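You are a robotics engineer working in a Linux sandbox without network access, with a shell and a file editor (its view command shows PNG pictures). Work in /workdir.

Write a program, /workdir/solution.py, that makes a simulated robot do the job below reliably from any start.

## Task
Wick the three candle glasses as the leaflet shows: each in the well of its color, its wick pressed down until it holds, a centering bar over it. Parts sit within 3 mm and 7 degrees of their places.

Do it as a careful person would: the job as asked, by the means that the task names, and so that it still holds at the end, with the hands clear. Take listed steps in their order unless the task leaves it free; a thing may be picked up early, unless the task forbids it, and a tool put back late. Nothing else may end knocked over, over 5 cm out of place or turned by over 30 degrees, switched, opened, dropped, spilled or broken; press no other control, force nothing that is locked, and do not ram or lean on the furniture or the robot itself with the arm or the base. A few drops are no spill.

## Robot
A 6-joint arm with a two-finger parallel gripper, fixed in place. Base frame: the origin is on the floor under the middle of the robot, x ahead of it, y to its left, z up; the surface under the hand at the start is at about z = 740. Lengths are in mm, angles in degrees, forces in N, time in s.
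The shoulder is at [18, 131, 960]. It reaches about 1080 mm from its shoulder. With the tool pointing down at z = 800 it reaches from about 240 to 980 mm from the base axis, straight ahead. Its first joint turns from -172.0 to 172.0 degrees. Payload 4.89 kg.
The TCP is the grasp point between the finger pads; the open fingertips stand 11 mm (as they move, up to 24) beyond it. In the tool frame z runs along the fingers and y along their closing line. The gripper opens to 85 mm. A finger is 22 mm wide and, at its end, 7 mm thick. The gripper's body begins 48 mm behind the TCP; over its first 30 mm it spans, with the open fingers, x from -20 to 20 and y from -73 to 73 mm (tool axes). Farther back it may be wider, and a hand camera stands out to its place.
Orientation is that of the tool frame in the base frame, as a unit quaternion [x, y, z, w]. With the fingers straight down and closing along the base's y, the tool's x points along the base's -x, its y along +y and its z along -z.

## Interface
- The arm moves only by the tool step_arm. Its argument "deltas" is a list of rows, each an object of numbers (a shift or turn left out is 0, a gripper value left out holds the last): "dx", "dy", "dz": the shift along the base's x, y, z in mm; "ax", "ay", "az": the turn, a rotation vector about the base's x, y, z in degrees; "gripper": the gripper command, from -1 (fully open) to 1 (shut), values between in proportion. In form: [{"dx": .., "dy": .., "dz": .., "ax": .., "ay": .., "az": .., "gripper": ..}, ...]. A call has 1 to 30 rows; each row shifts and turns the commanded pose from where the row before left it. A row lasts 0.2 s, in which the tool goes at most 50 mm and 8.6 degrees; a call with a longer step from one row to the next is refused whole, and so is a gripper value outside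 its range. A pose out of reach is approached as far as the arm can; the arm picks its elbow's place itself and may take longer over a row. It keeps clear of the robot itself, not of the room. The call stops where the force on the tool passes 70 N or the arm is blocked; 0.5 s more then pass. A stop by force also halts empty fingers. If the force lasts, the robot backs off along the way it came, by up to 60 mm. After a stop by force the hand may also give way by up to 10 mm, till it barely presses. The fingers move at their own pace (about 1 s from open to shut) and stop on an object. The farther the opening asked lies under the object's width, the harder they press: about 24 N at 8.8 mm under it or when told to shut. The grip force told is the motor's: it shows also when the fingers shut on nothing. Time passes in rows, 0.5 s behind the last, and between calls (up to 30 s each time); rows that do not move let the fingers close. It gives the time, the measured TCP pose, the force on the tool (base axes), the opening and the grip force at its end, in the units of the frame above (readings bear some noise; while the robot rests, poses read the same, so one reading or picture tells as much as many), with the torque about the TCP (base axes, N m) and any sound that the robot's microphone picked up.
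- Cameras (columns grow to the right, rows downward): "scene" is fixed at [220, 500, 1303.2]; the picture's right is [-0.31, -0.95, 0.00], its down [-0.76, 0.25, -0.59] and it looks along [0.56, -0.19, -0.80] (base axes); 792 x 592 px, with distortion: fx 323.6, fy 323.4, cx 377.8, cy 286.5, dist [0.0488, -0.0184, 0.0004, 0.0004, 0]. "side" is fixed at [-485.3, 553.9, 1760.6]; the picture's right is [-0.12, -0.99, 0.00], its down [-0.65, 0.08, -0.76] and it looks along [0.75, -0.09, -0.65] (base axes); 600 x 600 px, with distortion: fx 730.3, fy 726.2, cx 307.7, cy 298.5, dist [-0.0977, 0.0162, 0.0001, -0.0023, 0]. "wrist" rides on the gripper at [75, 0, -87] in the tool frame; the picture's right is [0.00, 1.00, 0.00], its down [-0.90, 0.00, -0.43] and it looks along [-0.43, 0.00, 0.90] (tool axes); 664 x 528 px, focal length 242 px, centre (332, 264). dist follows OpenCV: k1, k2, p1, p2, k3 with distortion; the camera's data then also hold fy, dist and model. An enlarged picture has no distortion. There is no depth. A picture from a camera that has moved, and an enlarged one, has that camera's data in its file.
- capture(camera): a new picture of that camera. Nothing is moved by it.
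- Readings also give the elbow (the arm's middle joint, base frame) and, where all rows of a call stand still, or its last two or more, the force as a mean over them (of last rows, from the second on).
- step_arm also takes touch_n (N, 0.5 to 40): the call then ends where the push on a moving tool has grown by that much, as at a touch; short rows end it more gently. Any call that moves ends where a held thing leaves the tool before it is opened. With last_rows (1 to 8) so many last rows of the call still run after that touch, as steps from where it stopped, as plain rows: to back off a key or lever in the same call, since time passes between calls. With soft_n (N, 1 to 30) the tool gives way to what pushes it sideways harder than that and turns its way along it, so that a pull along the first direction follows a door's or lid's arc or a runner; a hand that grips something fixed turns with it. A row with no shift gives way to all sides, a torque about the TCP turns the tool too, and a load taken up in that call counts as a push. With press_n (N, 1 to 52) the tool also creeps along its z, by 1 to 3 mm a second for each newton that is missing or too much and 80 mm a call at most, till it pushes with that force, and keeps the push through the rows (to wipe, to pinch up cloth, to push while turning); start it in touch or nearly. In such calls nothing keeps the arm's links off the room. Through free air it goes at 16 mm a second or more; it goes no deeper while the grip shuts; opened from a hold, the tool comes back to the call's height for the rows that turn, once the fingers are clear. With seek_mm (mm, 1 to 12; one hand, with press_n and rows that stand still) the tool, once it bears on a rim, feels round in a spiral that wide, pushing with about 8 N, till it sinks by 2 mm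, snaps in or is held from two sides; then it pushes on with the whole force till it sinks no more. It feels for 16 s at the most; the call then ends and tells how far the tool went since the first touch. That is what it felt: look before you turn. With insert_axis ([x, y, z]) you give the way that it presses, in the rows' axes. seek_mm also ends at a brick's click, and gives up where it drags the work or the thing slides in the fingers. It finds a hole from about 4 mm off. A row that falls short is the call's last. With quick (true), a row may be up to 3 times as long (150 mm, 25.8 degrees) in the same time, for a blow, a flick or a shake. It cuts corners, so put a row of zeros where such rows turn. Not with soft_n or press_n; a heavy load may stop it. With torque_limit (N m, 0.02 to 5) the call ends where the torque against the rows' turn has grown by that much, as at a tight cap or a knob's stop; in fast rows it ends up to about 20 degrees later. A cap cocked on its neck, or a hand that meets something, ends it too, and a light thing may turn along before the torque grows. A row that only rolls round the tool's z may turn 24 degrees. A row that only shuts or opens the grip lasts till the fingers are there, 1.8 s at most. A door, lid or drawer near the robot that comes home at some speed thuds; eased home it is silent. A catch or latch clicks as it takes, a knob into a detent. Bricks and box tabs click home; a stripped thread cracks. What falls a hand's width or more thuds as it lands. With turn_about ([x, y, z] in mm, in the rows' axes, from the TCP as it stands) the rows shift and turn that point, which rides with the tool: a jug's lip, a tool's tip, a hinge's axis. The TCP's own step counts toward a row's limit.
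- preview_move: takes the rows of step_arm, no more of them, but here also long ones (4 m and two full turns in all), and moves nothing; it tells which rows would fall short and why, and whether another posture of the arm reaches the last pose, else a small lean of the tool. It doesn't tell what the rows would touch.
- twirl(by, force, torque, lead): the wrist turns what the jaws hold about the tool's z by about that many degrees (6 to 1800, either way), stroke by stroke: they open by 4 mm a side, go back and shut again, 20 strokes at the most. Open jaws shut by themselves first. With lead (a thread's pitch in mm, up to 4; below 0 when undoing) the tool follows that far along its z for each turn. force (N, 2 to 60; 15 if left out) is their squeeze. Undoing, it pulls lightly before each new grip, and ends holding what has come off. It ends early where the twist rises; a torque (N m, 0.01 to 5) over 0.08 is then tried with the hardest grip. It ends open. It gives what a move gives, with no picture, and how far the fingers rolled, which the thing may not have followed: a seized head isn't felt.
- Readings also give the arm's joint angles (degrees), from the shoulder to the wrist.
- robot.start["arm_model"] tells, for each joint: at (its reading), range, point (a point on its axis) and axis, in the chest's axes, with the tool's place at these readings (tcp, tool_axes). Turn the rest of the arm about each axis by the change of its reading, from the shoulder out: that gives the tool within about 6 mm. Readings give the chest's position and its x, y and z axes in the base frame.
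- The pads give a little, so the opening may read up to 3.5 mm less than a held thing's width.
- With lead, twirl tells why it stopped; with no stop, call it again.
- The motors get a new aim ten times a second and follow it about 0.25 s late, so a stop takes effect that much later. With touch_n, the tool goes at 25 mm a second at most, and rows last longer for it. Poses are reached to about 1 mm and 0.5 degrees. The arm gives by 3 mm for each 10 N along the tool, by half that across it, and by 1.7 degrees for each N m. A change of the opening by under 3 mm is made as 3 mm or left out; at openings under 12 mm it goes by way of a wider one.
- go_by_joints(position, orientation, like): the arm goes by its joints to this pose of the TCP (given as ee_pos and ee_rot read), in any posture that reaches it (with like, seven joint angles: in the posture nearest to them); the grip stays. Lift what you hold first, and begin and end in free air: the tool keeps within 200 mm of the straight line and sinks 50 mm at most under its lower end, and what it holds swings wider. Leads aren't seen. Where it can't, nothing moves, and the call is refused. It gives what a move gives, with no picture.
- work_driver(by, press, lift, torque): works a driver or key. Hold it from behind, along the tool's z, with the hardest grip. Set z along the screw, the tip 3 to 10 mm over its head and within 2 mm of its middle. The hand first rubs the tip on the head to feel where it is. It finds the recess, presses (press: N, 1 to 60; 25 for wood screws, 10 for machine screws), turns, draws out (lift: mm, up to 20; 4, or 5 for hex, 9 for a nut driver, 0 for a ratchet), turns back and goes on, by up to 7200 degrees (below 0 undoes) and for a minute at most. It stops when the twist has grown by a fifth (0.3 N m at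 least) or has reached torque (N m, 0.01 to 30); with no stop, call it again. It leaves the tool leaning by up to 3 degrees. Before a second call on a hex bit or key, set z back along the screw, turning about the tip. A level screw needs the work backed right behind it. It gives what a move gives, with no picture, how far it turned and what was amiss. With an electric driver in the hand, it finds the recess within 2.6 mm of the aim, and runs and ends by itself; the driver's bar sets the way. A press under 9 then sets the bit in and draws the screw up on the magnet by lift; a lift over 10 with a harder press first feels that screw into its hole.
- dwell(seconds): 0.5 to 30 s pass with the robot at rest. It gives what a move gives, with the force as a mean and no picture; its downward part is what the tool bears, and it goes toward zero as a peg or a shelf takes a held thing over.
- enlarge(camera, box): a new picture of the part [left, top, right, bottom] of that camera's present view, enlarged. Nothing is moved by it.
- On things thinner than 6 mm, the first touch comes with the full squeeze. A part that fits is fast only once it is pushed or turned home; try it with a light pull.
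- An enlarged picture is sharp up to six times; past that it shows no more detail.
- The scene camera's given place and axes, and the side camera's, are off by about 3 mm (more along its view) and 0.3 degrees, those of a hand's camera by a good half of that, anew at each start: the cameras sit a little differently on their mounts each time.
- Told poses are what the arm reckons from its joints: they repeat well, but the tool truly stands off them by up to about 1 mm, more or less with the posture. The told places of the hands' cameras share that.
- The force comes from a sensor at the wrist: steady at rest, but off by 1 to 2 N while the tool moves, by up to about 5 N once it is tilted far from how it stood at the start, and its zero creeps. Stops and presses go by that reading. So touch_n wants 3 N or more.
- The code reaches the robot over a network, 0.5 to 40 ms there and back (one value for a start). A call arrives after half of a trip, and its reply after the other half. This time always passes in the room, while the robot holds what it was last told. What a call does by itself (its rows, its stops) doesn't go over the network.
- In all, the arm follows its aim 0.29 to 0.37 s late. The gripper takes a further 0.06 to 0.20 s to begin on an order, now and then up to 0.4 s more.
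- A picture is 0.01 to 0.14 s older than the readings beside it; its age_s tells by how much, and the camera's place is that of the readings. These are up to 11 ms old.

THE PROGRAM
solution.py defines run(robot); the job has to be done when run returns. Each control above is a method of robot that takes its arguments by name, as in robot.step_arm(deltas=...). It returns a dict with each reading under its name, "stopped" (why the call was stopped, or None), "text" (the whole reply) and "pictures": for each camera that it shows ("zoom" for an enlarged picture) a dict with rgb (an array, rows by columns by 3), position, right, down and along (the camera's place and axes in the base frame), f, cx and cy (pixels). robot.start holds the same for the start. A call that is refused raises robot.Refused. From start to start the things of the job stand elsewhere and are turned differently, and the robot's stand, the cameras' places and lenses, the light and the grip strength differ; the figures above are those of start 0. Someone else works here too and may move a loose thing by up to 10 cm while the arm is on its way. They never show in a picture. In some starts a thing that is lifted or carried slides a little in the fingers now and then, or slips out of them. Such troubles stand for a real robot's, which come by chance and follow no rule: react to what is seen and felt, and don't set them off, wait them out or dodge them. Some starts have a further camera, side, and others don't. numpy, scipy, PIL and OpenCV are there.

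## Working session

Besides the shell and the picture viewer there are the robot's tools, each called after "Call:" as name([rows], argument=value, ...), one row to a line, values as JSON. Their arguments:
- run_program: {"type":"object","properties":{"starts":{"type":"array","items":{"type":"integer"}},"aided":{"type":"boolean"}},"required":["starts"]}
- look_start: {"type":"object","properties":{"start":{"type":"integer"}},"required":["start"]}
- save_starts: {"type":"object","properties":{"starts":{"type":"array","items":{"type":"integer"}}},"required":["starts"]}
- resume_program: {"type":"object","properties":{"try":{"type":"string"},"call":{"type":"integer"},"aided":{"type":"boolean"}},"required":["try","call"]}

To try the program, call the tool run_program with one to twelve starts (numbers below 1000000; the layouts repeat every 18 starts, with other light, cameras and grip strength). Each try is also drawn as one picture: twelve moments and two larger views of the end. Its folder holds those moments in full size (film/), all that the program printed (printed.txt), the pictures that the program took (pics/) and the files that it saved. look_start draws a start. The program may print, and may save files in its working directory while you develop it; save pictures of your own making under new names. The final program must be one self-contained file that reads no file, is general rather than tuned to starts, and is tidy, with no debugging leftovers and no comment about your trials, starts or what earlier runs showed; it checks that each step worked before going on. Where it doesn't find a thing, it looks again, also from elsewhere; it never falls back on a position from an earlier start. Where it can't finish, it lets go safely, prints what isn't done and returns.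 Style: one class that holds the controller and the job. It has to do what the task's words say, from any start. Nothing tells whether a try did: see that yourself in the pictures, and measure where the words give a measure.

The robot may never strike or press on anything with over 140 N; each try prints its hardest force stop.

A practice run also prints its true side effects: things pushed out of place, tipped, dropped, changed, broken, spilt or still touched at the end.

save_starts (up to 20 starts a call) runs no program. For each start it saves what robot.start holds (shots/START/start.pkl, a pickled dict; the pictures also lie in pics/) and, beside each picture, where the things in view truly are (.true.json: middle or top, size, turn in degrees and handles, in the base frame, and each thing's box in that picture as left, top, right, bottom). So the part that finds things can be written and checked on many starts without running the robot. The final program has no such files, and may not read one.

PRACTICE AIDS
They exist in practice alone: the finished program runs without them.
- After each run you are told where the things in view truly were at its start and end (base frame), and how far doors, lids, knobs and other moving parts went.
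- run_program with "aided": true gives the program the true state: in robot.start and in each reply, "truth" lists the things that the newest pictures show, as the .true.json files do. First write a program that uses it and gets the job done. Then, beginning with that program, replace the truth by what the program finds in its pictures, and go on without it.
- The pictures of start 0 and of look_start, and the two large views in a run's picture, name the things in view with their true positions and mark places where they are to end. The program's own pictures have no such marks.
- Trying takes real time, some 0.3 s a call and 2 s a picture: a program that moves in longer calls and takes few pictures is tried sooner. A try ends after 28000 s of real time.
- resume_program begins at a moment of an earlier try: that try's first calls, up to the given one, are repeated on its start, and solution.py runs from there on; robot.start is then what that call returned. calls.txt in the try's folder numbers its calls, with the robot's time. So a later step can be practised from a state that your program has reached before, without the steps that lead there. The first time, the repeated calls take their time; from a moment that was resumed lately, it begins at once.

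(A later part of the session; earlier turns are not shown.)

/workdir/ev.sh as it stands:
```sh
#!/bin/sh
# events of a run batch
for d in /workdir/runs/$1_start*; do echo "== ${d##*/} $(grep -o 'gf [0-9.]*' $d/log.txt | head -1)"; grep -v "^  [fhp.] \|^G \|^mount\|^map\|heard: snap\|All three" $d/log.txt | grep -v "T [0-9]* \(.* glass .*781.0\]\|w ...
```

Call:
run_program(starts=[1,2,4,8,9,10], aided=true)

```text
start 1: the program ran to its end; ended at 588 s after 278 calls; force stops 0; side effects: none; picture: runs/013_start1/film.png
truly, at the start (base frame, mm): yellow candle glass middle [337.0, 737.0, 773.0], turned -48.0 degrees; green candle glass middle [401.0, 848.0, 773.0], turned -152.0 degrees; blue candle glass middle [581.0, 634.0, 773.0], turned 145.0 degrees; centering bar middle [604.0, 287.0, 747.0], turned 135.0 degrees; centering bar middle [453.0, 479.0, 747.0], turned 109.0 degrees; centering bar middle [726.0, 513.0, 747.0], turned 150.0 degrees; candle wick middle [775.0, 382.0, 801.0], turned -45.0 degrees; candle wick middle [817.0, 340.0, 801.0], turned -45.0 degrees; candle wick middle [860.0, 298.0, 801.0], turned -45.0 degrees; wick stand middle [817.0, 340.0, 749.0], turned -45.0 degrees
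truly, at the end (base frame, mm): yellow candle glass middle [481.0, 623.0, 781.0], turned -71.0 degrees; green candle glass middle [551.0, 551.0, 781.0], turned -140.0 degrees; blue candle glass middle [623.0, 481.0, 781.0], turned 115.0 degrees; centering bar middle [623.0, 481.0, 817.0], turned 135.0 degrees; centering bar middle [481.0, 622.0, 817.0], turned 135.0 degrees; centering bar middle [551.0, 552.0, 817.0], turned 135.0 degrees; candle wick middle [481.0, 623.0, 810.0], turned -20.0 degrees; candle wick middle [551.0, 551.0, 810.0], turned -28.0 degrees; candle wick middle [623.0, 481.0, 810.0], turned -37.0 degrees; wicking leaflet middle [771.0, 714.0, 873.0], turned -45.0 degrees; wick stand middle [817.0, 340.0, 749.0], turned -45.0 degrees
cpu 51 All three glasses are wicked.

start 2: the program ran to its end; ended at 999 s after 422 calls; force stops 0; side effects: none; picture: runs/013_start2/film.png
truly, at the start (base frame, mm): yellow candle glass middle [666.0, 612.0, 773.0], turned 122.0 degrees; green candle glass middle [418.0, 626.0, 773.0], turned -93.0 degrees; blue candle glass middle [363.0, 726.0, 773.0], turned 92.0 degrees; centering bar middle [637.0, 389.0, 747.0], turned -33.0 degrees; centering bar middle [796.0, 150.0, 747.0], turned -119.0 degrees; centering bar middle [910.0, 525.0, 747.0], turned 35.0 degrees; candle wick middle [794.0, 394.0, 801.0], turned -42.0 degrees; candle wick middle [839.0, 354.0, 801.0], turned -42.0 degrees; candle wick middle [883.0, 314.0, 801.0], turned -42.0 degrees
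truly, at the end (base frame, mm): yellow candle glass middle [552.0, 622.0, 781.0], turned 127.0 degrees; green candle glass middle [621.0, 551.0, 781.0], turned -135.0 degrees; blue candle glass middle [693.0, 481.0, 781.0], turned 45.0 degrees; centering bar middle [637.0, 389.0, 747.0], turned -33.0 degrees; centering bar middle [796.0, 150.0, 747.0], turned -119.0 degrees; centering bar middle [910.0, 525.0, 747.0], turned 35.0 degrees; candle wick middle [552.0, 622.0, 810.0], turned -22.0 degrees; candle wick middle [621.0, 551.0, 811.0], turned -37.0 degrees; candle wick middle [671.0, 586.0, 781.0], turned 76.0 degrees
cpu 147 Stopped: the green wick could not be put in place. Not done: green wick, blue wick, yellow bar, green bar, blue bar.

start 4: the program ran to its end; ended at 1033 s after 452 calls; force stops 0; side effects: none; picture: runs/013_start4/film.png
truly, at the start (base frame, mm): yellow candle glass middle [417.0, 653.0, 773.0], turned -169.0 degrees; green candle glass middle [342.0, 718.0, 773.0], turned 130.0 degrees; blue candle glass middle [169.0, 653.0, 773.0], turned 171.0 degrees; centering bar middle [320.0, 419.0, 747.0], turned -154.0 degrees; centering bar middle [242.0, 363.0, 747.0], turned 118.0 degrees; centering bar middle [737.0, 505.0, 747.0], turned 112.0 degrees; candle wick middle [527.0, 381.0, 801.0], turned -56.0 degrees; candle wick middle [561.0, 331.0, 801.0], turned -56.0 degrees; candle wick middle [595.0, 281.0, 801.0], turned -56.0 degrees; wick stand middle [561.0, 331.0, 749.0], turned -56.0 degrees
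truly, at the end (base frame, mm): yellow candle glass middle [339.0, 622.0, 781.0], turned 161.0 degrees; green candle glass middle [410.0, 551.0, 781.0], turned 152.0 degrees; blue candle glass middle [481.0, 481.0, 781.0], turned 177.0 degrees; centering bar middle [320.0, 419.0, 747.0], turned -154.0 degrees; centering bar middle [242.0, 363.0, 747.0], turned 118.0 degrees; centering bar middle [737.0, 505.0, 747.0], turned 112.0 degrees; candle wick middle [339.0, 622.0, 810.0], turned -28.0 degrees; candle wick middle [487.0, 371.0, 761.0], turned 26.0 degrees; candle wick middle [410.0, 551.0, 810.0], turned -66.0 degrees
cpu 146 Stopped: the blue wick could not be put in place. Not done: blue wick, yellow bar, green bar, blue bar.

start 8: the program ran to its end; ended at 626 s after 287 calls; force stops 0; side effects: none; picture: runs/013_start8/film.png
truly, at the start (base frame, mm): yellow candle glass middle [405.0, 483.0, 773.0], turned -23.0 degrees; green candle glass middle [411.0, 659.0, 773.0], turned 51.0 degrees; blue candle glass middle [315.0, 339.0, 773.0], turned -84.0 degrees; centering bar middle [505.0, 382.0, 747.0], turned 18.0 degrees; centering bar middle [954.0, 351.0, 747.0], turned -157.0 degrees; centering bar middle [688.0, 346.0, 747.0], turned -167.0 degrees; candle wick middle [734.0, 278.0, 801.0], turned -31.0 degrees; candle wick middle [786.0, 247.0, 801.0], turned -31.0 degrees; candle wick middle [837.0, 216.0, 801.0], turned -31.0 degrees
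truly, at the end (base frame, mm): yellow candle glass middle [480.0, 551.0, 781.0], turned -47.0 degrees; green candle glass middle [551.0, 481.0, 781.0], turned 32.0 degrees; blue candle glass middle [622.0, 410.0, 781.0], turned -95.0 degrees; centering bar middle [481.0, 552.0, 817.0], turned -45.0 degrees; centering bar middle [954.0, 351.0, 747.0], turned -157.0 degrees; centering bar middle [552.0, 481.0, 817.0], turned 135.0 degrees; candle wick middle [480.0, 551.0, 810.0], turned 4.0 degrees; candle wick middle [551.0, 481.0, 810.0], turned -6.0 degrees; candle wick middle [622.0, 410.0, 810.0], turned -9.0 degrees; wick stand middle [786.0, 247.0, 749.0], turned -31.0 degrees; wicking leaflet middle [779.0, 590.0, 873.0], turned -45.0 degrees
cpu 62 Stopped: the blue bar could not be put in place. Not done: blue bar.

start 9: the program ran to its end; ended at 997 s after 446 calls; force stops 0; side effects: none; picture: runs/013_start9/film.png
truly, at the start (base frame, mm): yellow candle glass middle [258.0, 716.0, 773.0], turned -114.0 degrees; green candle glass middle [291.0, 632.0, 773.0], turned 41.0 degrees; blue candle glass middle [482.0, 419.0, 773.0], turned 13.0 degrees; centering bar middle [876.0, 142.0, 747.0], turned 138.0 degrees; centering bar middle [966.0, 158.0, 747.0], turned 58.0 degrees; centering bar middle [729.0, 432.0, 747.0], turned 118.0 degrees; candle wick middle [681.0, 273.0, 801.0], turned -52.0 degrees; candle wick middle [718.0, 226.0, 801.0], turned -52.0 degrees; candle wick middle [755.0, 179.0, 801.0], turned -52.0 degrees; wick stand middle [718.0, 226.0, 749.0], turned -52.0 degrees
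truly, at the end (base frame, mm): yellow candle glass middle [516.0, 517.0, 781.0], turned -154.0 degrees; green candle glass middle [587.0, 446.0, 781.0], turned -9.0 degrees; blue candle glass middle [657.0, 375.0, 781.0], turned -3.0 degrees; centering bar middle [876.0, 142.0, 747.0], turned 138.0 degrees; centering bar middle [966.0, 158.0, 747.0], turned 58.0 degrees; centering bar middle [729.0, 432.0, 747.0], turned 118.0 degrees; candle wick middle [516.0, 517.0, 810.0], turned -28.0 degrees; candle wick middle [587.0, 446.0, 810.0], turned -36.0 degrees; candle wick middle [639.0, 476.0, 781.0], turned -80.0 degrees
cpu 150 Stopped: the green wick could not be put in place. Not done: green wick, blue wick, yellow bar, green bar, blue bar.

start 10: the program ran to its end; ended at 780 s after 305 calls; force stops 0; side effects: none; picture: runs/013_start10/film.png
truly, at the start (base frame, mm): yellow candle glass middle [516.0, 832.0, 773.0], turned 137.0 degrees; green candle glass middle [372.0, 506.0, 773.0], turned -164.0 degrees; blue candle glass middle [321.0, 806.0, 773.0], turned -110.0 degrees; centering bar middle [489.0, 535.0, 747.0], turned 31.0 degrees; centering bar middle [566.0, 439.0, 747.0], turned -114.0 degrees; centering bar middle [652.0, 351.0, 747.0], turned -35.0 degrees; candle wick middle [714.0, 465.0, 801.0], turned -55.0 degrees; candle wick middle [748.0, 416.0, 801.0], turned -55.0 degrees; candle wick middle [783.0, 367.0, 801.0], turned -55.0 degrees
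truly, at the end (base frame, mm): yellow candle glass middle [480.0, 764.0, 781.0], turned 142.0 degrees; green candle glass middle [372.0, 506.0, 773.0], turned -164.0 degrees; blue candle glass middle [321.0, 806.0, 773.0], turned -110.0 degrees; centering bar middle [489.0, 535.0, 747.0], turned 31.0 degrees; centering bar middle [566.0, 439.0, 747.0], turned -114.0 degrees; centering bar middle [652.0, 351.0, 747.0], turned -35.0 degrees; candle wick middle [714.0, 465.0, 801.0], turned -55.0 degrees; candle wick middle [748.0, 416.0, 801.0], turned -55.0 degrees; candle wick middle [783.0, 367.0, 801.0], turned -55.0 degrees
cpu 143 Stopped: the yellow glass could not be put in place. Not done: yellow glass, green glass, blue glass, yellow wick, green wick, blue wick, yellow bar,
```

```bash
cd /workdir && ./ev.sh 013
```

```text
== 013_start1 gf 38.9
  SLID 144 wick sc 0.33 at [551. 550. 823.] moved [-0.7 -0.4  3.6] 1.2 deg est-true [-0.3 -0.8  0. ] tilt 1 yaw -25.0 w 3.1 gf 34.8
  SLID 174 wick sc 0.27 at [661. 452. 819.] moved [ 1.1  0.4 -3. ] 0.3 deg est-true [ 2.4  0.  -3.5] tilt 0 yaw -40.0 w 2.8 gf 34.6
  SLID 176 wick sc 0.26 at [620. 480. 826.] moved [-1.9 -0.9  3.4] 1.2 deg est-true [-0.8 -1.4  0. ] tilt 0 yaw -37.0 w 2.8 gf 35.0
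== 013_start10 gf 28.6
yellow glass: it does not show in its place
  ! 86 ['out of reach, approached as far as the arm can: row 4 (row 4: the arm '] [205.4, 420.0, 1180.4] 85.2 [0.1, 0.5, 0.2]
yellow glass: the arm was stopped on its way
  ! 121 ['out of reach, approached as far as the arm can: row 4 (row 4: the arm '] [211.5, 416.2, 1179.9] 85.2 [0.0, 0.7, 0.8]
yellow glass: the arm was stopped on its way
  ! 156 ['out of reach, approached as far as the arm can: row 4 (row 4: the arm '] [212.8, 415.9, 1181.5] 85.2 [-0.2, 0.0, 0.3]
yellow glass: the arm was stopped on its way
yellow glass: it was not found
yellow glass: it was not found
yellow glass: it was not found
yellow glass: it was not found
Stopped: the yellow glass could not be put in place. Not done: yellow glass, green glass, blue glass, yellow wick, green wick, blue wick, yellow bar, green bar, blue bar.
== 013_start2 gf 37.8
  SLID 122 wick sc 0.25 at [603. 622. 817.] moved [ 1.6  0.8 -4. ] 1.4 deg est-true [ 2.7  0.5 -5.2] tilt 0 yaw -24.0 w 2.7 gf 33.0
  SLID 124 wick sc 0.26 at [551. 620. 825.] moved [-2.  -1.4  4.5] 1.6 deg est-true [-0.  -2.1 -0.7] tilt 1 yaw -21.0 w 2.7 gf 33.7
  SLID 148 wick sc 0.27 at [841. 353. 773.] moved [ 1.7 -0.3 -2.3] 8.3 deg est-true [-5.8 -2.9 -4.4] tilt 0 yaw -43.0 w 2.7 gf 33.5
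green wick: the wick did not snap home
  SLID 188 wick sc 0.26 at [884. 314. 773.] moved [-1.3 -0.8 -1.6] 5.1 deg est-true [-3.4 -1.5 -3.3] tilt 0 yaw -42.0 w 3.1 gf 33.8
green wick: it could not be carried to its place
    T 214 wick [671.0, 586.0, 781.0] tilt 137 yaw 76.0
green wick: it was not found
green wick: it was not found
green wick: it was not found
green wick: it was not found
  ! 385 ['out of reach, approached as far as the arm can: row 6 (row 6: the arm '] [243.5, 395.3, 1182.5] 85.3 [0.4, 0.9, -0.2]
green wick: the arm was stopped on its way
green wick: it was not found
== 013_start4 gf 29.0
  SLID 146 wick sc 0.29 at [557. 330. 768.] moved [-3.7 -1.2 -8.1] 3.2 deg est-true [-6.  -1.8 21.1] tilt 0 yaw -33.0 w 3.2 gf 24.3
    T 148 wick [546.0, 272.0, 801.0] tilt 0 yaw -73.0
    T 148 wick stand [529.0, 329.0, 749.0] tilt 0 yaw -73.0
  ! 149 ['stopped in row 8: the held thing left the tool; the commanded pose is '] [479.8, 390.7, 870.4] 0.0 [0.3, -0.2, 0.3]
green wick: it slipped out of the fingers
    T 153 wick [487.0, 371.0, 761.0] tilt 88 yaw 26.0
    T 153 wick [526.0, 264.0, 801.0] tilt 0 yaw -82.0
    T 153 wick stand [517.0, 323.0, 749.0] tilt 0 yaw -82.0
  SLID 166 wick sc 0.35 at [410. 551. 819.] moved [-0.4 -0.3 -1. ] 2.8 deg est-true [-1.6 -0.9 -1.3] tilt 0 yaw -66.0 w 2.9 gf 24.7
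  ! 212 ['out of reach, approached as far as the arm can: row 4 (row 4: the arm '] [194.8, 422.6, 1178.7] 84.7 [1.0, 0.1, 0.2]
blue wick: the arm was stopped on its way
  ! 246 ['out of reach, approached as far as the arm can: row 4 (row 4: the arm '] [195.7, 423.2, 1178.9] 84.7 [0.6, 0.5, -0.2]
blue wick: the arm was stopped on its way
  ! 280 ['out of reach, approached as far as the arm can: row 4 (row 4: the arm '] [196.3, 423.4, 1179.3] 84.7 [0.6, -0.1, 0.0]
== 013_start8 gf 34.5
  SLID 107 wick sc 0.33 at [734. 278. 776.] moved [-3.  -0.6  1.1] 0.9 deg est-true [ 0.6 -0.9 -0.3] tilt 0 yaw -31.0 w 3.1 gf 30.2
  SLID 110 wick sc 0.29 at [482. 503. 817.] moved [ 1.2  1.2 -3.8] 1.9 deg est-true [ 3.   2.2 -4.1] tilt 1 yaw -2.0 w 3.1 gf 30.4
  SLID 112 wick sc 0.31 at [479. 550. 826.] moved [-1.9 -1.7  4.5] 2.4 deg est-true [-0.1 -0.8  1. ] tilt 3 yaw 1.0 w 3.1 gf 30.1
  SLID 144 wick sc 0.30 at [556. 432. 815.] moved [ 2.2  1.1 -6.7] 1.8 deg est-true [ 0.3  0.1 -6.7] tilt 0 yaw -11.0 w 3.1 gf 30.6
  SLID 146 wick sc 0.31 at [550. 479. 827.] moved [-1.5 -1.3  5.6] 1.4 deg est-true [-1.9 -2.2 -1.8] tilt 2 yaw -8.0 w 3.1 gf 30.2
  SLID 172 wick sc 0.23 at [667. 395. 818.] moved [ 1.4  0.5 -3. ] 1.4 deg est-true [ 2.7  0.1 -4.3] tilt 1 yaw -20.0 w 3.1 gf 30.5
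  SLID 174 wick sc 0.25 at [621. 408. 824.] moved [-1.2 -0.9  3.3] 2.3 deg est-true [-1.1 -1.5 -0.5] tilt 2 yaw -14.0 w 3.1 gf 30.4
blue bar: it cannot be reached
blue bar: it cannot be reached
blue bar: it cannot be reached
blue bar: it cannot be reached
blue bar: it cannot be reached
blue bar: it cannot be reached
blue bar: it cannot be reached
== 013_start9 gf 26.6
  SLID 118 wick sc 0.22 at [531. 460. 813.] moved [ 2.5  1.2 -7.3] 7.4 deg est-true [-2.6 -2.3 -9.7] tilt 0 yaw -33.0 w 2.9 gf 21.7
  SLID 120 wick sc 0.28 at [517. 516. 825.] moved [-0.8 -0.5  4. ] 0.7 deg est-true [-4.1 -4.2 -5.3] tilt 7 yaw -28.0 w 2.9 gf 21.6
  SLID 172 wick sc 0.23 at [599. 387. 814.] moved [ 2.9  0.8 -7.2] 7.8 deg est-true [-2.6 -2.3 -9.8] tilt 0 yaw -40.0 w 2.9 gf 21.7
  SLID 174 wick sc 0.29 at [587. 445. 824.] moved [-1.  -0.5  3.5] 0.5 deg est-true [-4.7 -3.2 -5.1] tilt 8 yaw -36.0 w 2.9 gf 22.0
green wick: the wick did not snap home
  SLID 225 wick sc 0.23 at [599. 388. 815.] moved [ 2.9  0.7 -6.1] 6.2 deg est-true [-2.5 -1.7 -8.7] tilt 0 yaw -32.0 w 3.1 gf 21.5
green wick: it could not be carried to its place
    T 243 wick [639.0, 476.0, 781.0] tilt 137 yaw -80.0
green wick: it was not found
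green wick: it was not found
green wick: it was not found
green wick: it was not found
green wick: it was not found
green wick: it was not found
```

```bash
cd /workdir && wc -l src/*.py && cat src/p0_head.py src/p1_job.py
```

```text
   65 src/p0_head.py
  306 src/p1_job.py
   88 src/p2_geom.py
  359 src/p3_see.py
  260 src/p4_move.py
   12 src/p5_boxes.py
    4 src/p9_tail.py
 1094 total
"""Wick three candle glasses: glasses into their wells, wicks pressed home, centering bars on top.

Everything is found with the hand camera, which is first calibrated on the tray. Poses are 4 x 4
matrices in the base frame (mm). A thing's origin is the middle of its foot, with z along its
upright axis and x along its length.
"""
import re
from itertools import permutations, product
from types import SimpleNamespace

import cv2
import numpy as np
from scipy.optimize import least_squares
from scipy.spatial.transform import Rotation


class CandleWicker:
    """The arm's controller, its eyes and the job. A step that fails raises RuntimeError."""

    # Hue of each glass and of its label, in degrees, with the table's grey as white.
    HUES = {"yellow": 51, "green": 128, "blue": -143}

    # Sizes of the parts.
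    TRAY = (-150, 150, -62, 42, 22)  # x from, x to, y from, y to, height; wells lie on y = 0
    WELL_X, WELL_RADIUS, WELL_FLOOR = (-100, 0, 100), 27.6, 8
    LABEL = (-35, 35, -58, -34)
    GLASS_RADIUS, GLASS_HEIGHT, GLASS_FLOOR, GLASS_WALL = 27, 66, 6, 2.1
    STAND = (-90, 90, -25, 25, 18)
    SOCKET_X, SOCKET_FLOOR = (-60, 0, 60), 6
    WICK_LENGTH, WICK_WIDTH, TAB_RADIUS = 111, 3, 10.2
    BAR = (-40, 40, -9, 9, 14)
    BAR_STEP, BAR_HOLE = 4, 2.3
    LEAFLET_HALF, LEAFLET_BACK, LEAFLET_HEIGHT = 210, 125, 268

    # The hand.
    FULL_OPENING = 85
    TOOL_DOWN = np.diag([-1.0, 1.0, -1.0])
    HAND_BOXES = np.array([[(-24, -77, -82), (24, 77, -45)],  # palm (tool frame)
                           [(-44, -66, -150), (44, 66, -68)],  # gripper body
                           [(30, -29, -134), (112, 29, -68)],  # camera
                           [(-52, -52, -240), (52, 52, -136)]], float)  # flange
    JOINT_RADIUS = 58

    # Heights: of a carried thing over the table, and of the hand over a grasp when it looks.
    CARRY_HEIGHT, HOVER = 30, 60

    def __init__(self, robot):
        self.robot = robot
        self.sounds = []
        self.note(robot.start)
        self.aim = self.tool.copy()
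        self.idle_force = self.force
        self.read_arm(robot.start)
        self.table = 740.0
        self.table_outline = None
        self.mount = np.eye(4)
        self.things = []
        self.held = None
        self.wells = {}
        first = self.make_view(robot.start["pictures"]["wrist"])
        self.told_mount = np.linalg.inv(self.tool) @ first.told
        self.lens = first.lens
        self.picture_size = np.array(first.rgb.shape[1::-1])
        self.take_white(first)

    # ------------------------------------------------------------------ the job

    def run(self):
        steps = [(part, colour) for part in ("glass", "wick", "bar") for colour in self.HUES]
        try:
            self.find_layout()
            while steps:
                self.install(*steps[0])
                steps.pop(0)
        except (RuntimeError, self.robot.Refused) as trouble:
            left = ", ".join(f"{colour} {part}" for part, colour in steps)
            print(f"Stopped: {trouble}. Not done: {left}.")
        else:
            print("All three glasses are wicked.")
        self.withdraw()

    def install(self, part, colour):
        """Put one part in its place at the well of this colour, starting afresh after a mishap."""
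        kind = colour if part == "glass" else part
        height, put = {"glass": (0, self.put_glass), "wick": (self.GLASS_FLOOR, self.put_wick),
                       "bar": (self.GLASS_HEIGHT - self.BAR_STEP, self.put_bar)}[part]
        seat = self.raised(self.wells[colour], height)
        for _ in range(8):
            try:
                thing = self.pick(self.locate(kind))
                put(seat)
                thing.placed = True
                return
            except RuntimeError as trouble:
                print(f"{colour} {part}: {trouble}")
                self.let_go()
        raise RuntimeError(f"the {colour} {part} could not be put in place")

    def put_glass(self, seat):
        depth = self.TRAY[4] - self.WELL_FLOOR
        self.insert(seat, depth + 8, push=8, slack=depth - 4)
        self.check_seated(self.release(seat))

    def put_wick(self, seat):
        self.insert(seat, self.GLASS_HEIGHT - self.GLASS_FLOOR + 8, push=3, slack=7)
        self.press_down(self.raised(self.tool, -28), 36)
        snapped = "snap" in self.sounds
        self.release(seat)
        if not snapped:
            raise RuntimeError("the wick did not snap home")

    def put_bar(self, seat):
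        wick_top = self.GLASS_FLOOR + self.WICK_LENGTH
        self.insert(seat, wick_top - self.GLASS_HEIGHT + self.BAR_STEP + 8, push=5, slack=2.5)
        self.check_seated(self.release(seat))

    def insert(self, seat, hover, push, slack):
        """Lower the held thing from hover mm over its seat until it bears within slack mm of it."""
        for offset in ((0, 0), (0, 0), (2, 0), (-2, 0), (0, 2), (0, -2)):
            goal = self.carry(seat @ self.pose((*offset, 0)), hover)
            self.sounds.clear()
            self.idle_force = self.force
            self.press_down(self.raised(goal, -4), push)
            if self.tool[2, 3] - goal[2, 3] < slack:
                return
            self.move(self.raised(goal, hover))
        raise RuntimeError("it does not go down into its place")

    def check_seated(self, thing):
        view = self.zoom(self.apply(thing.pose, self.corners(thing.kind)))

        def vary(start, values):
            return start @ self.pose(values[:3], (0, 0, values[3]))

        pose, share = self.fit([view], thing.kind, thing.pose, vary, (2, 2, 2, 3), (2, 1.5, 1), True)
        if share < 0.45 or self.distance(pose, thing.pose) > 3:
            raise RuntimeError("it does not show in its place")

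    # ------------------------------------------------------------------ handling

    def pick(self, thing):
        grasp = self.plan_grasp(thing)
        self.travel(self.raised(grasp.tool, self.HOVER), grasp.opening)
        before = thing.pose
        self.measure(thing.stand or thing)
        if self.distance(before, thing.pose) > 4:
            raise RuntimeError("it has moved")
        tool = thing.pose @ np.linalg.inv(before) @ grasp.tool
        self.settle(self.raised(tool, self.HOVER - 5))
        if not self.move(tool, touch_n=5):
            raise RuntimeError("the fingers met something")
        self.settle(tool)
        self.grip(0)
        if abs(self.opening - grasp.width) > min(3.5, grasp.width / 2):
            raise RuntimeError("the fingers did not close on it")
        thing.hold = np.linalg.inv(self.tool) @ thing.pose
        thing.hold[1, 3] = 0
        thing.stand, thing.width = None, self.opening
        self.forget(thing)
        self.held = thing
        self.move(self.raised(tool, self.CARRY_HEIGHT))
        self.check_hold()
        return thing

    def check_hold(self):
        """Make sure that the thing is still held, and see how. Gives how far its foot has slid."""
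        thing = self.held
        if self.opening < thing.width - min(5, thing.width / 2):
            thing.pose = self.tool @ thing.hold
            thing.pose[2, 3] = self.table
            self.things.append(thing)
            self.held = None
            raise RuntimeError("it slipped out of the fingers")
        before = thing.hold
        thing.hold = self.find_hold(thing)
        return self.distance(before, thing.hold)

    def carry(self, seat, hover):
        """Bring the held thing to hover mm over a seat. Gives the tool's pose that would seat it."""
        for _ in range(6):
            goal = self.plan_placing(seat)
            for leg in self.route(self.raised(goal, hover)):
                arrived = self.move(*leg, touch_n=4)
                if self.check_hold() > 3 or not arrived:
                    break
            else:
                goal = self.plan_placing(seat, like=goal)
                self.settle(self.raised(goal, hover - 2))
                return goal
        raise RuntimeError("it could not be carried to its place")

    def release(self, pose):
        """Open the fingers round the held thing, which then rests at pose, and rise clear of it."""
        thing, self.held = self.held, None
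        self.move(self.pose((0, 0, max(self.tool[2, 3] - self.aim[2, 3], 0))) @ self.aim)
        self.grip(self.opening + 11)
        thing.pose = pose
        self.things.append(thing)
        self.move(self.raised(self.aim, 80))
        return thing

    def let_go(self):
        """Set down whatever is held, and raise the open hand."""
        if self.held:
            self.press_down(self.raised(self.tool, self.table - (self.tool @ self.held.hold)[2, 3] - 4), 4)
            self.release(self.tool @ self.held.hold)
        elif self.tool[2, 3] < self.table + 170:
            self.grip(self.opening + 11)
        self.move(self.raised(self.aim, max(self.table + 170 - self.aim[2, 3], 0)))

    def withdraw(self):
        self.move(self.raised(self.aim, max(self.table + 260 - self.aim[2, 3], 0)))

    # ------------------------------------------------------------------ where things are

    def all_of(self, kind):
        return [thing for thing in self.things if thing.kind == kind]

    def add(self, kind, pose, stand=None):
        self.things.append(SimpleNamespace(kind=kind, pose=pose, placed=False, stand=stand))
        thing = self.things[-1]
        if kind == "stand":
            for x in self.SOCKET_X:
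                self.add("wick", pose @ self.pose((x, 0, self.SOCKET_FLOOR)), thing)
        return thing

    def forget(self, thing):
        self.things = [other for other in self.things if other is not thing]

    def shift(self, thing, pose):
        """Note a thing's new pose. The stand takes its wicks along."""
        if thing.kind in ("stand", "bar") and pose[:3, 0] @ thing.pose[:3, 0] < 0:
            pose = pose @ self.pose(turn=(0, 0, 180))
        for wick in self.things:
            if wick.stand is thing:
                wick.pose = pose @ np.linalg.inv(thing.pose) @ wick.pose
        thing.pose = pose

    def overview(self, azimuth, radius=540):
        """A view over the table from high up, in this direction from the arm's base."""
        toward = np.array([np.cos(np.radians(azimuth)), np.sin(np.radians(azimuth))])
        self.travel(self.tool_pose((*(self.base + radius * toward), self.table + 440), azimuth, 12),
                    self.FULL_OPENING)
        return self.capture()

    def survey(self, spread=26, radius=540):
        middle = self.heading(self.tray.pose[:2, 3] - self.base)
        return [self.overview(middle + turn, radius) for turn in (-spread, 0, spread)]

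    def find_layout(self):
        self.find_tray()
        views = self.survey()
        self.outline_table(views)
        self.find_leaflet(views)
        self.update(views, self.tray.pose, 650)
        views += self.calibrate()
        self.read_labels(views[-2:])
        self.update(views, self.tray.pose, 650)

    def find_tray(self):
        start = self.heading(self.tool[:2, 3] - self.base)
        self.move(self.raised(self.tool, max(self.table + 400 - self.tool[2, 3], 0)))
        for turn in (0, 25, -25, 50, -50, 75, -75):
            view = self.overview(start + turn)
            for _, pose in self.search([view], "tray", self.tool, 650):
                pose, share = self.fit_on_table([view], "tray", pose, (12, 8, 5, 3, 2))
                if share > 0.4:
                    self.tray = self.add("tray", pose)
                    return
        raise RuntimeError("the tray was not found")

    def find_leaflet(self, views):
        fits = [self.fit_on_table(views, "leaflet", pose, (16, 10, 6, 3))
                for _, pose in self.search(views, "leaflet", self.tray.pose, 600)]
        if fits:
            self.add("leaflet", max(fits, key=lambda fit: fit[1])[0])

    def calibrate(self):
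        """Find the camera's true mounting and the tray's pose from close views from several sides.

        Gives two wide views taken on the way.
        """
        top = self.apply(self.tray.pose, self.rectangle(*self.TRAY))
        across = self.heading(self.tray.pose[:, 1])
        close, wide = [], []
        for turn, lean in ((0, 25), (75, 0), (0, 0), (-75, 0), (-160, -15)):
            self.travel(self.viewpoint(top.mean(0), 270, across + turn, lean))
            close.append(self.zoom(top))
            if abs(turn) == 75:
                wide.append(self.capture())

        def vary(start, values):
            self.mount = self.pose(values[4:7], values[7:])
            return start @ self.pose(values[:3], (0, 0, values[3]))

        spreads = (10, 10, 3, 10, 3, 3, 5, 0.3, 0.3, 0.3)
        pose, share = self.fit(close, "tray", self.tray.pose, vary, spreads, (8, 5, 3, 1.5, 1, 1))
        if share < 0.6:
            raise RuntimeError("the tray could not be measured")
        self.tray.pose, self.table = pose, pose[2, 3]
        return wide

    def read_labels(self, views):
        """Give each well the colour of its label."""
        x0, x1, y0, y1 = self.LABEL
        patch = np.mgrid[x0 + 3:x1 - 2:2, y0 + 2:y1 - 1:2, self.TRAY[4]:self.TRAY[4] + 1]

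        def match(x, colour):
            label = self.apply(self.tray.pose, patch.reshape(3, -1).T + (x, 0, 0))
            return sum(self.sample(self.colours(view)[colour], self.project(view, label)).mean()
                       for view in views)

        order = max(permutations(self.WELL_X), key=lambda xs: sum(map(match, xs, self.HUES)))
        if sorted(map(match, order, self.HUES))[1] < 0.3:
            raise RuntimeError("the labels of the wells could not be told apart")
        for colour, x in zip(self.HUES, order):
            self.wells[colour] = self.tray.pose @ self.pose((x, 0, self.WELL_FLOOR))

    def update(self, views, centre, radius):
        """Bring the loose things near centre up to date. Gives those that the views show."""
        shown = []
        for kind in ("stand", *self.HUES, "bar"):
            known = [thing for thing in self.all_of(kind) if not thing.placed]
            count = (len(self.WELL_X) if kind == "bar" else 1) - len(self.all_of(kind)) + len(known)
            if not count:
                continue
            found = []
            for score, pose in self.search(views, kind, centre, radius, count + 2):
                pose, share = self.fit_on_table(views, kind, pose, (10, 6, 3, 2))
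                if share > 0.4:
                    found.append((score * share, pose))
            found = [pose for _, pose in sorted(found, key=lambda item: -item[0])[:count]]
            found.sort(key=lambda pose: min((self.distance(pose, t.pose) for t in known), default=0))
            for pose in found:
                old = min(known, key=lambda thing: self.distance(pose, thing.pose), default=None)
                room = len(self.all_of(kind)) < (len(self.WELL_X) if kind == "bar" else 1)
                if old is None or (room and self.distance(pose, old.pose) > 20):
                    shown.append(self.add(kind, pose))
                elif len(views) > 1 or self.distance(pose, old.pose) < 150:
                    self.shift(old, pose)
                    known = [thing for thing in known if thing is not old]
                    shown.append(old)
        return shown

    def locate(self, kind):
        """A loose thing of this kind, just seen from close by."""
        for turn, spread, radius in ((0, 26, 540), (70, 16, 680), (-70, 40, 600), (140, 30, 460)):
            views = []
            loose = [thing for thing in self.all_of(kind) if not thing.placed]
            if loose:
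                pose = min(loose, key=lambda thing: self.distance(thing.pose, self.tray.pose)).pose
                yaw = self.heading(pose[:2, 3] - self.base) + turn
                self.travel(self.viewpoint(pose[:3, 3], 300, yaw), self.FULL_OPENING)
                views.append(self.capture())
                shown = self.update(views, pose, 250)
                loose = [thing for thing in self.all_of(kind)
                         if any((thing.stand or thing) is other for other in shown)]
                if loose:
                    return min(loose, key=lambda thing: self.distance(thing.pose, pose))
            self.update(views + self.survey(spread, radius), self.tray.pose, 650)
        raise RuntimeError("it was not found")

    def measure(self, thing):
        """Take a thing's exact pose from an enlarged view."""
        view = self.zoom(self.apply(thing.pose, self.corners(thing.kind)))
        pose, _ = self.fit_on_table([view], thing.kind, thing.pose, (6, 3))
        pose, share = self.fit_on_table([view], thing.kind, pose, (1.5, 1), thing.kind == "bar")
        if share < 0.5:
            raise RuntimeError("it is not where it was")
        self.shift(thing, pose)
```

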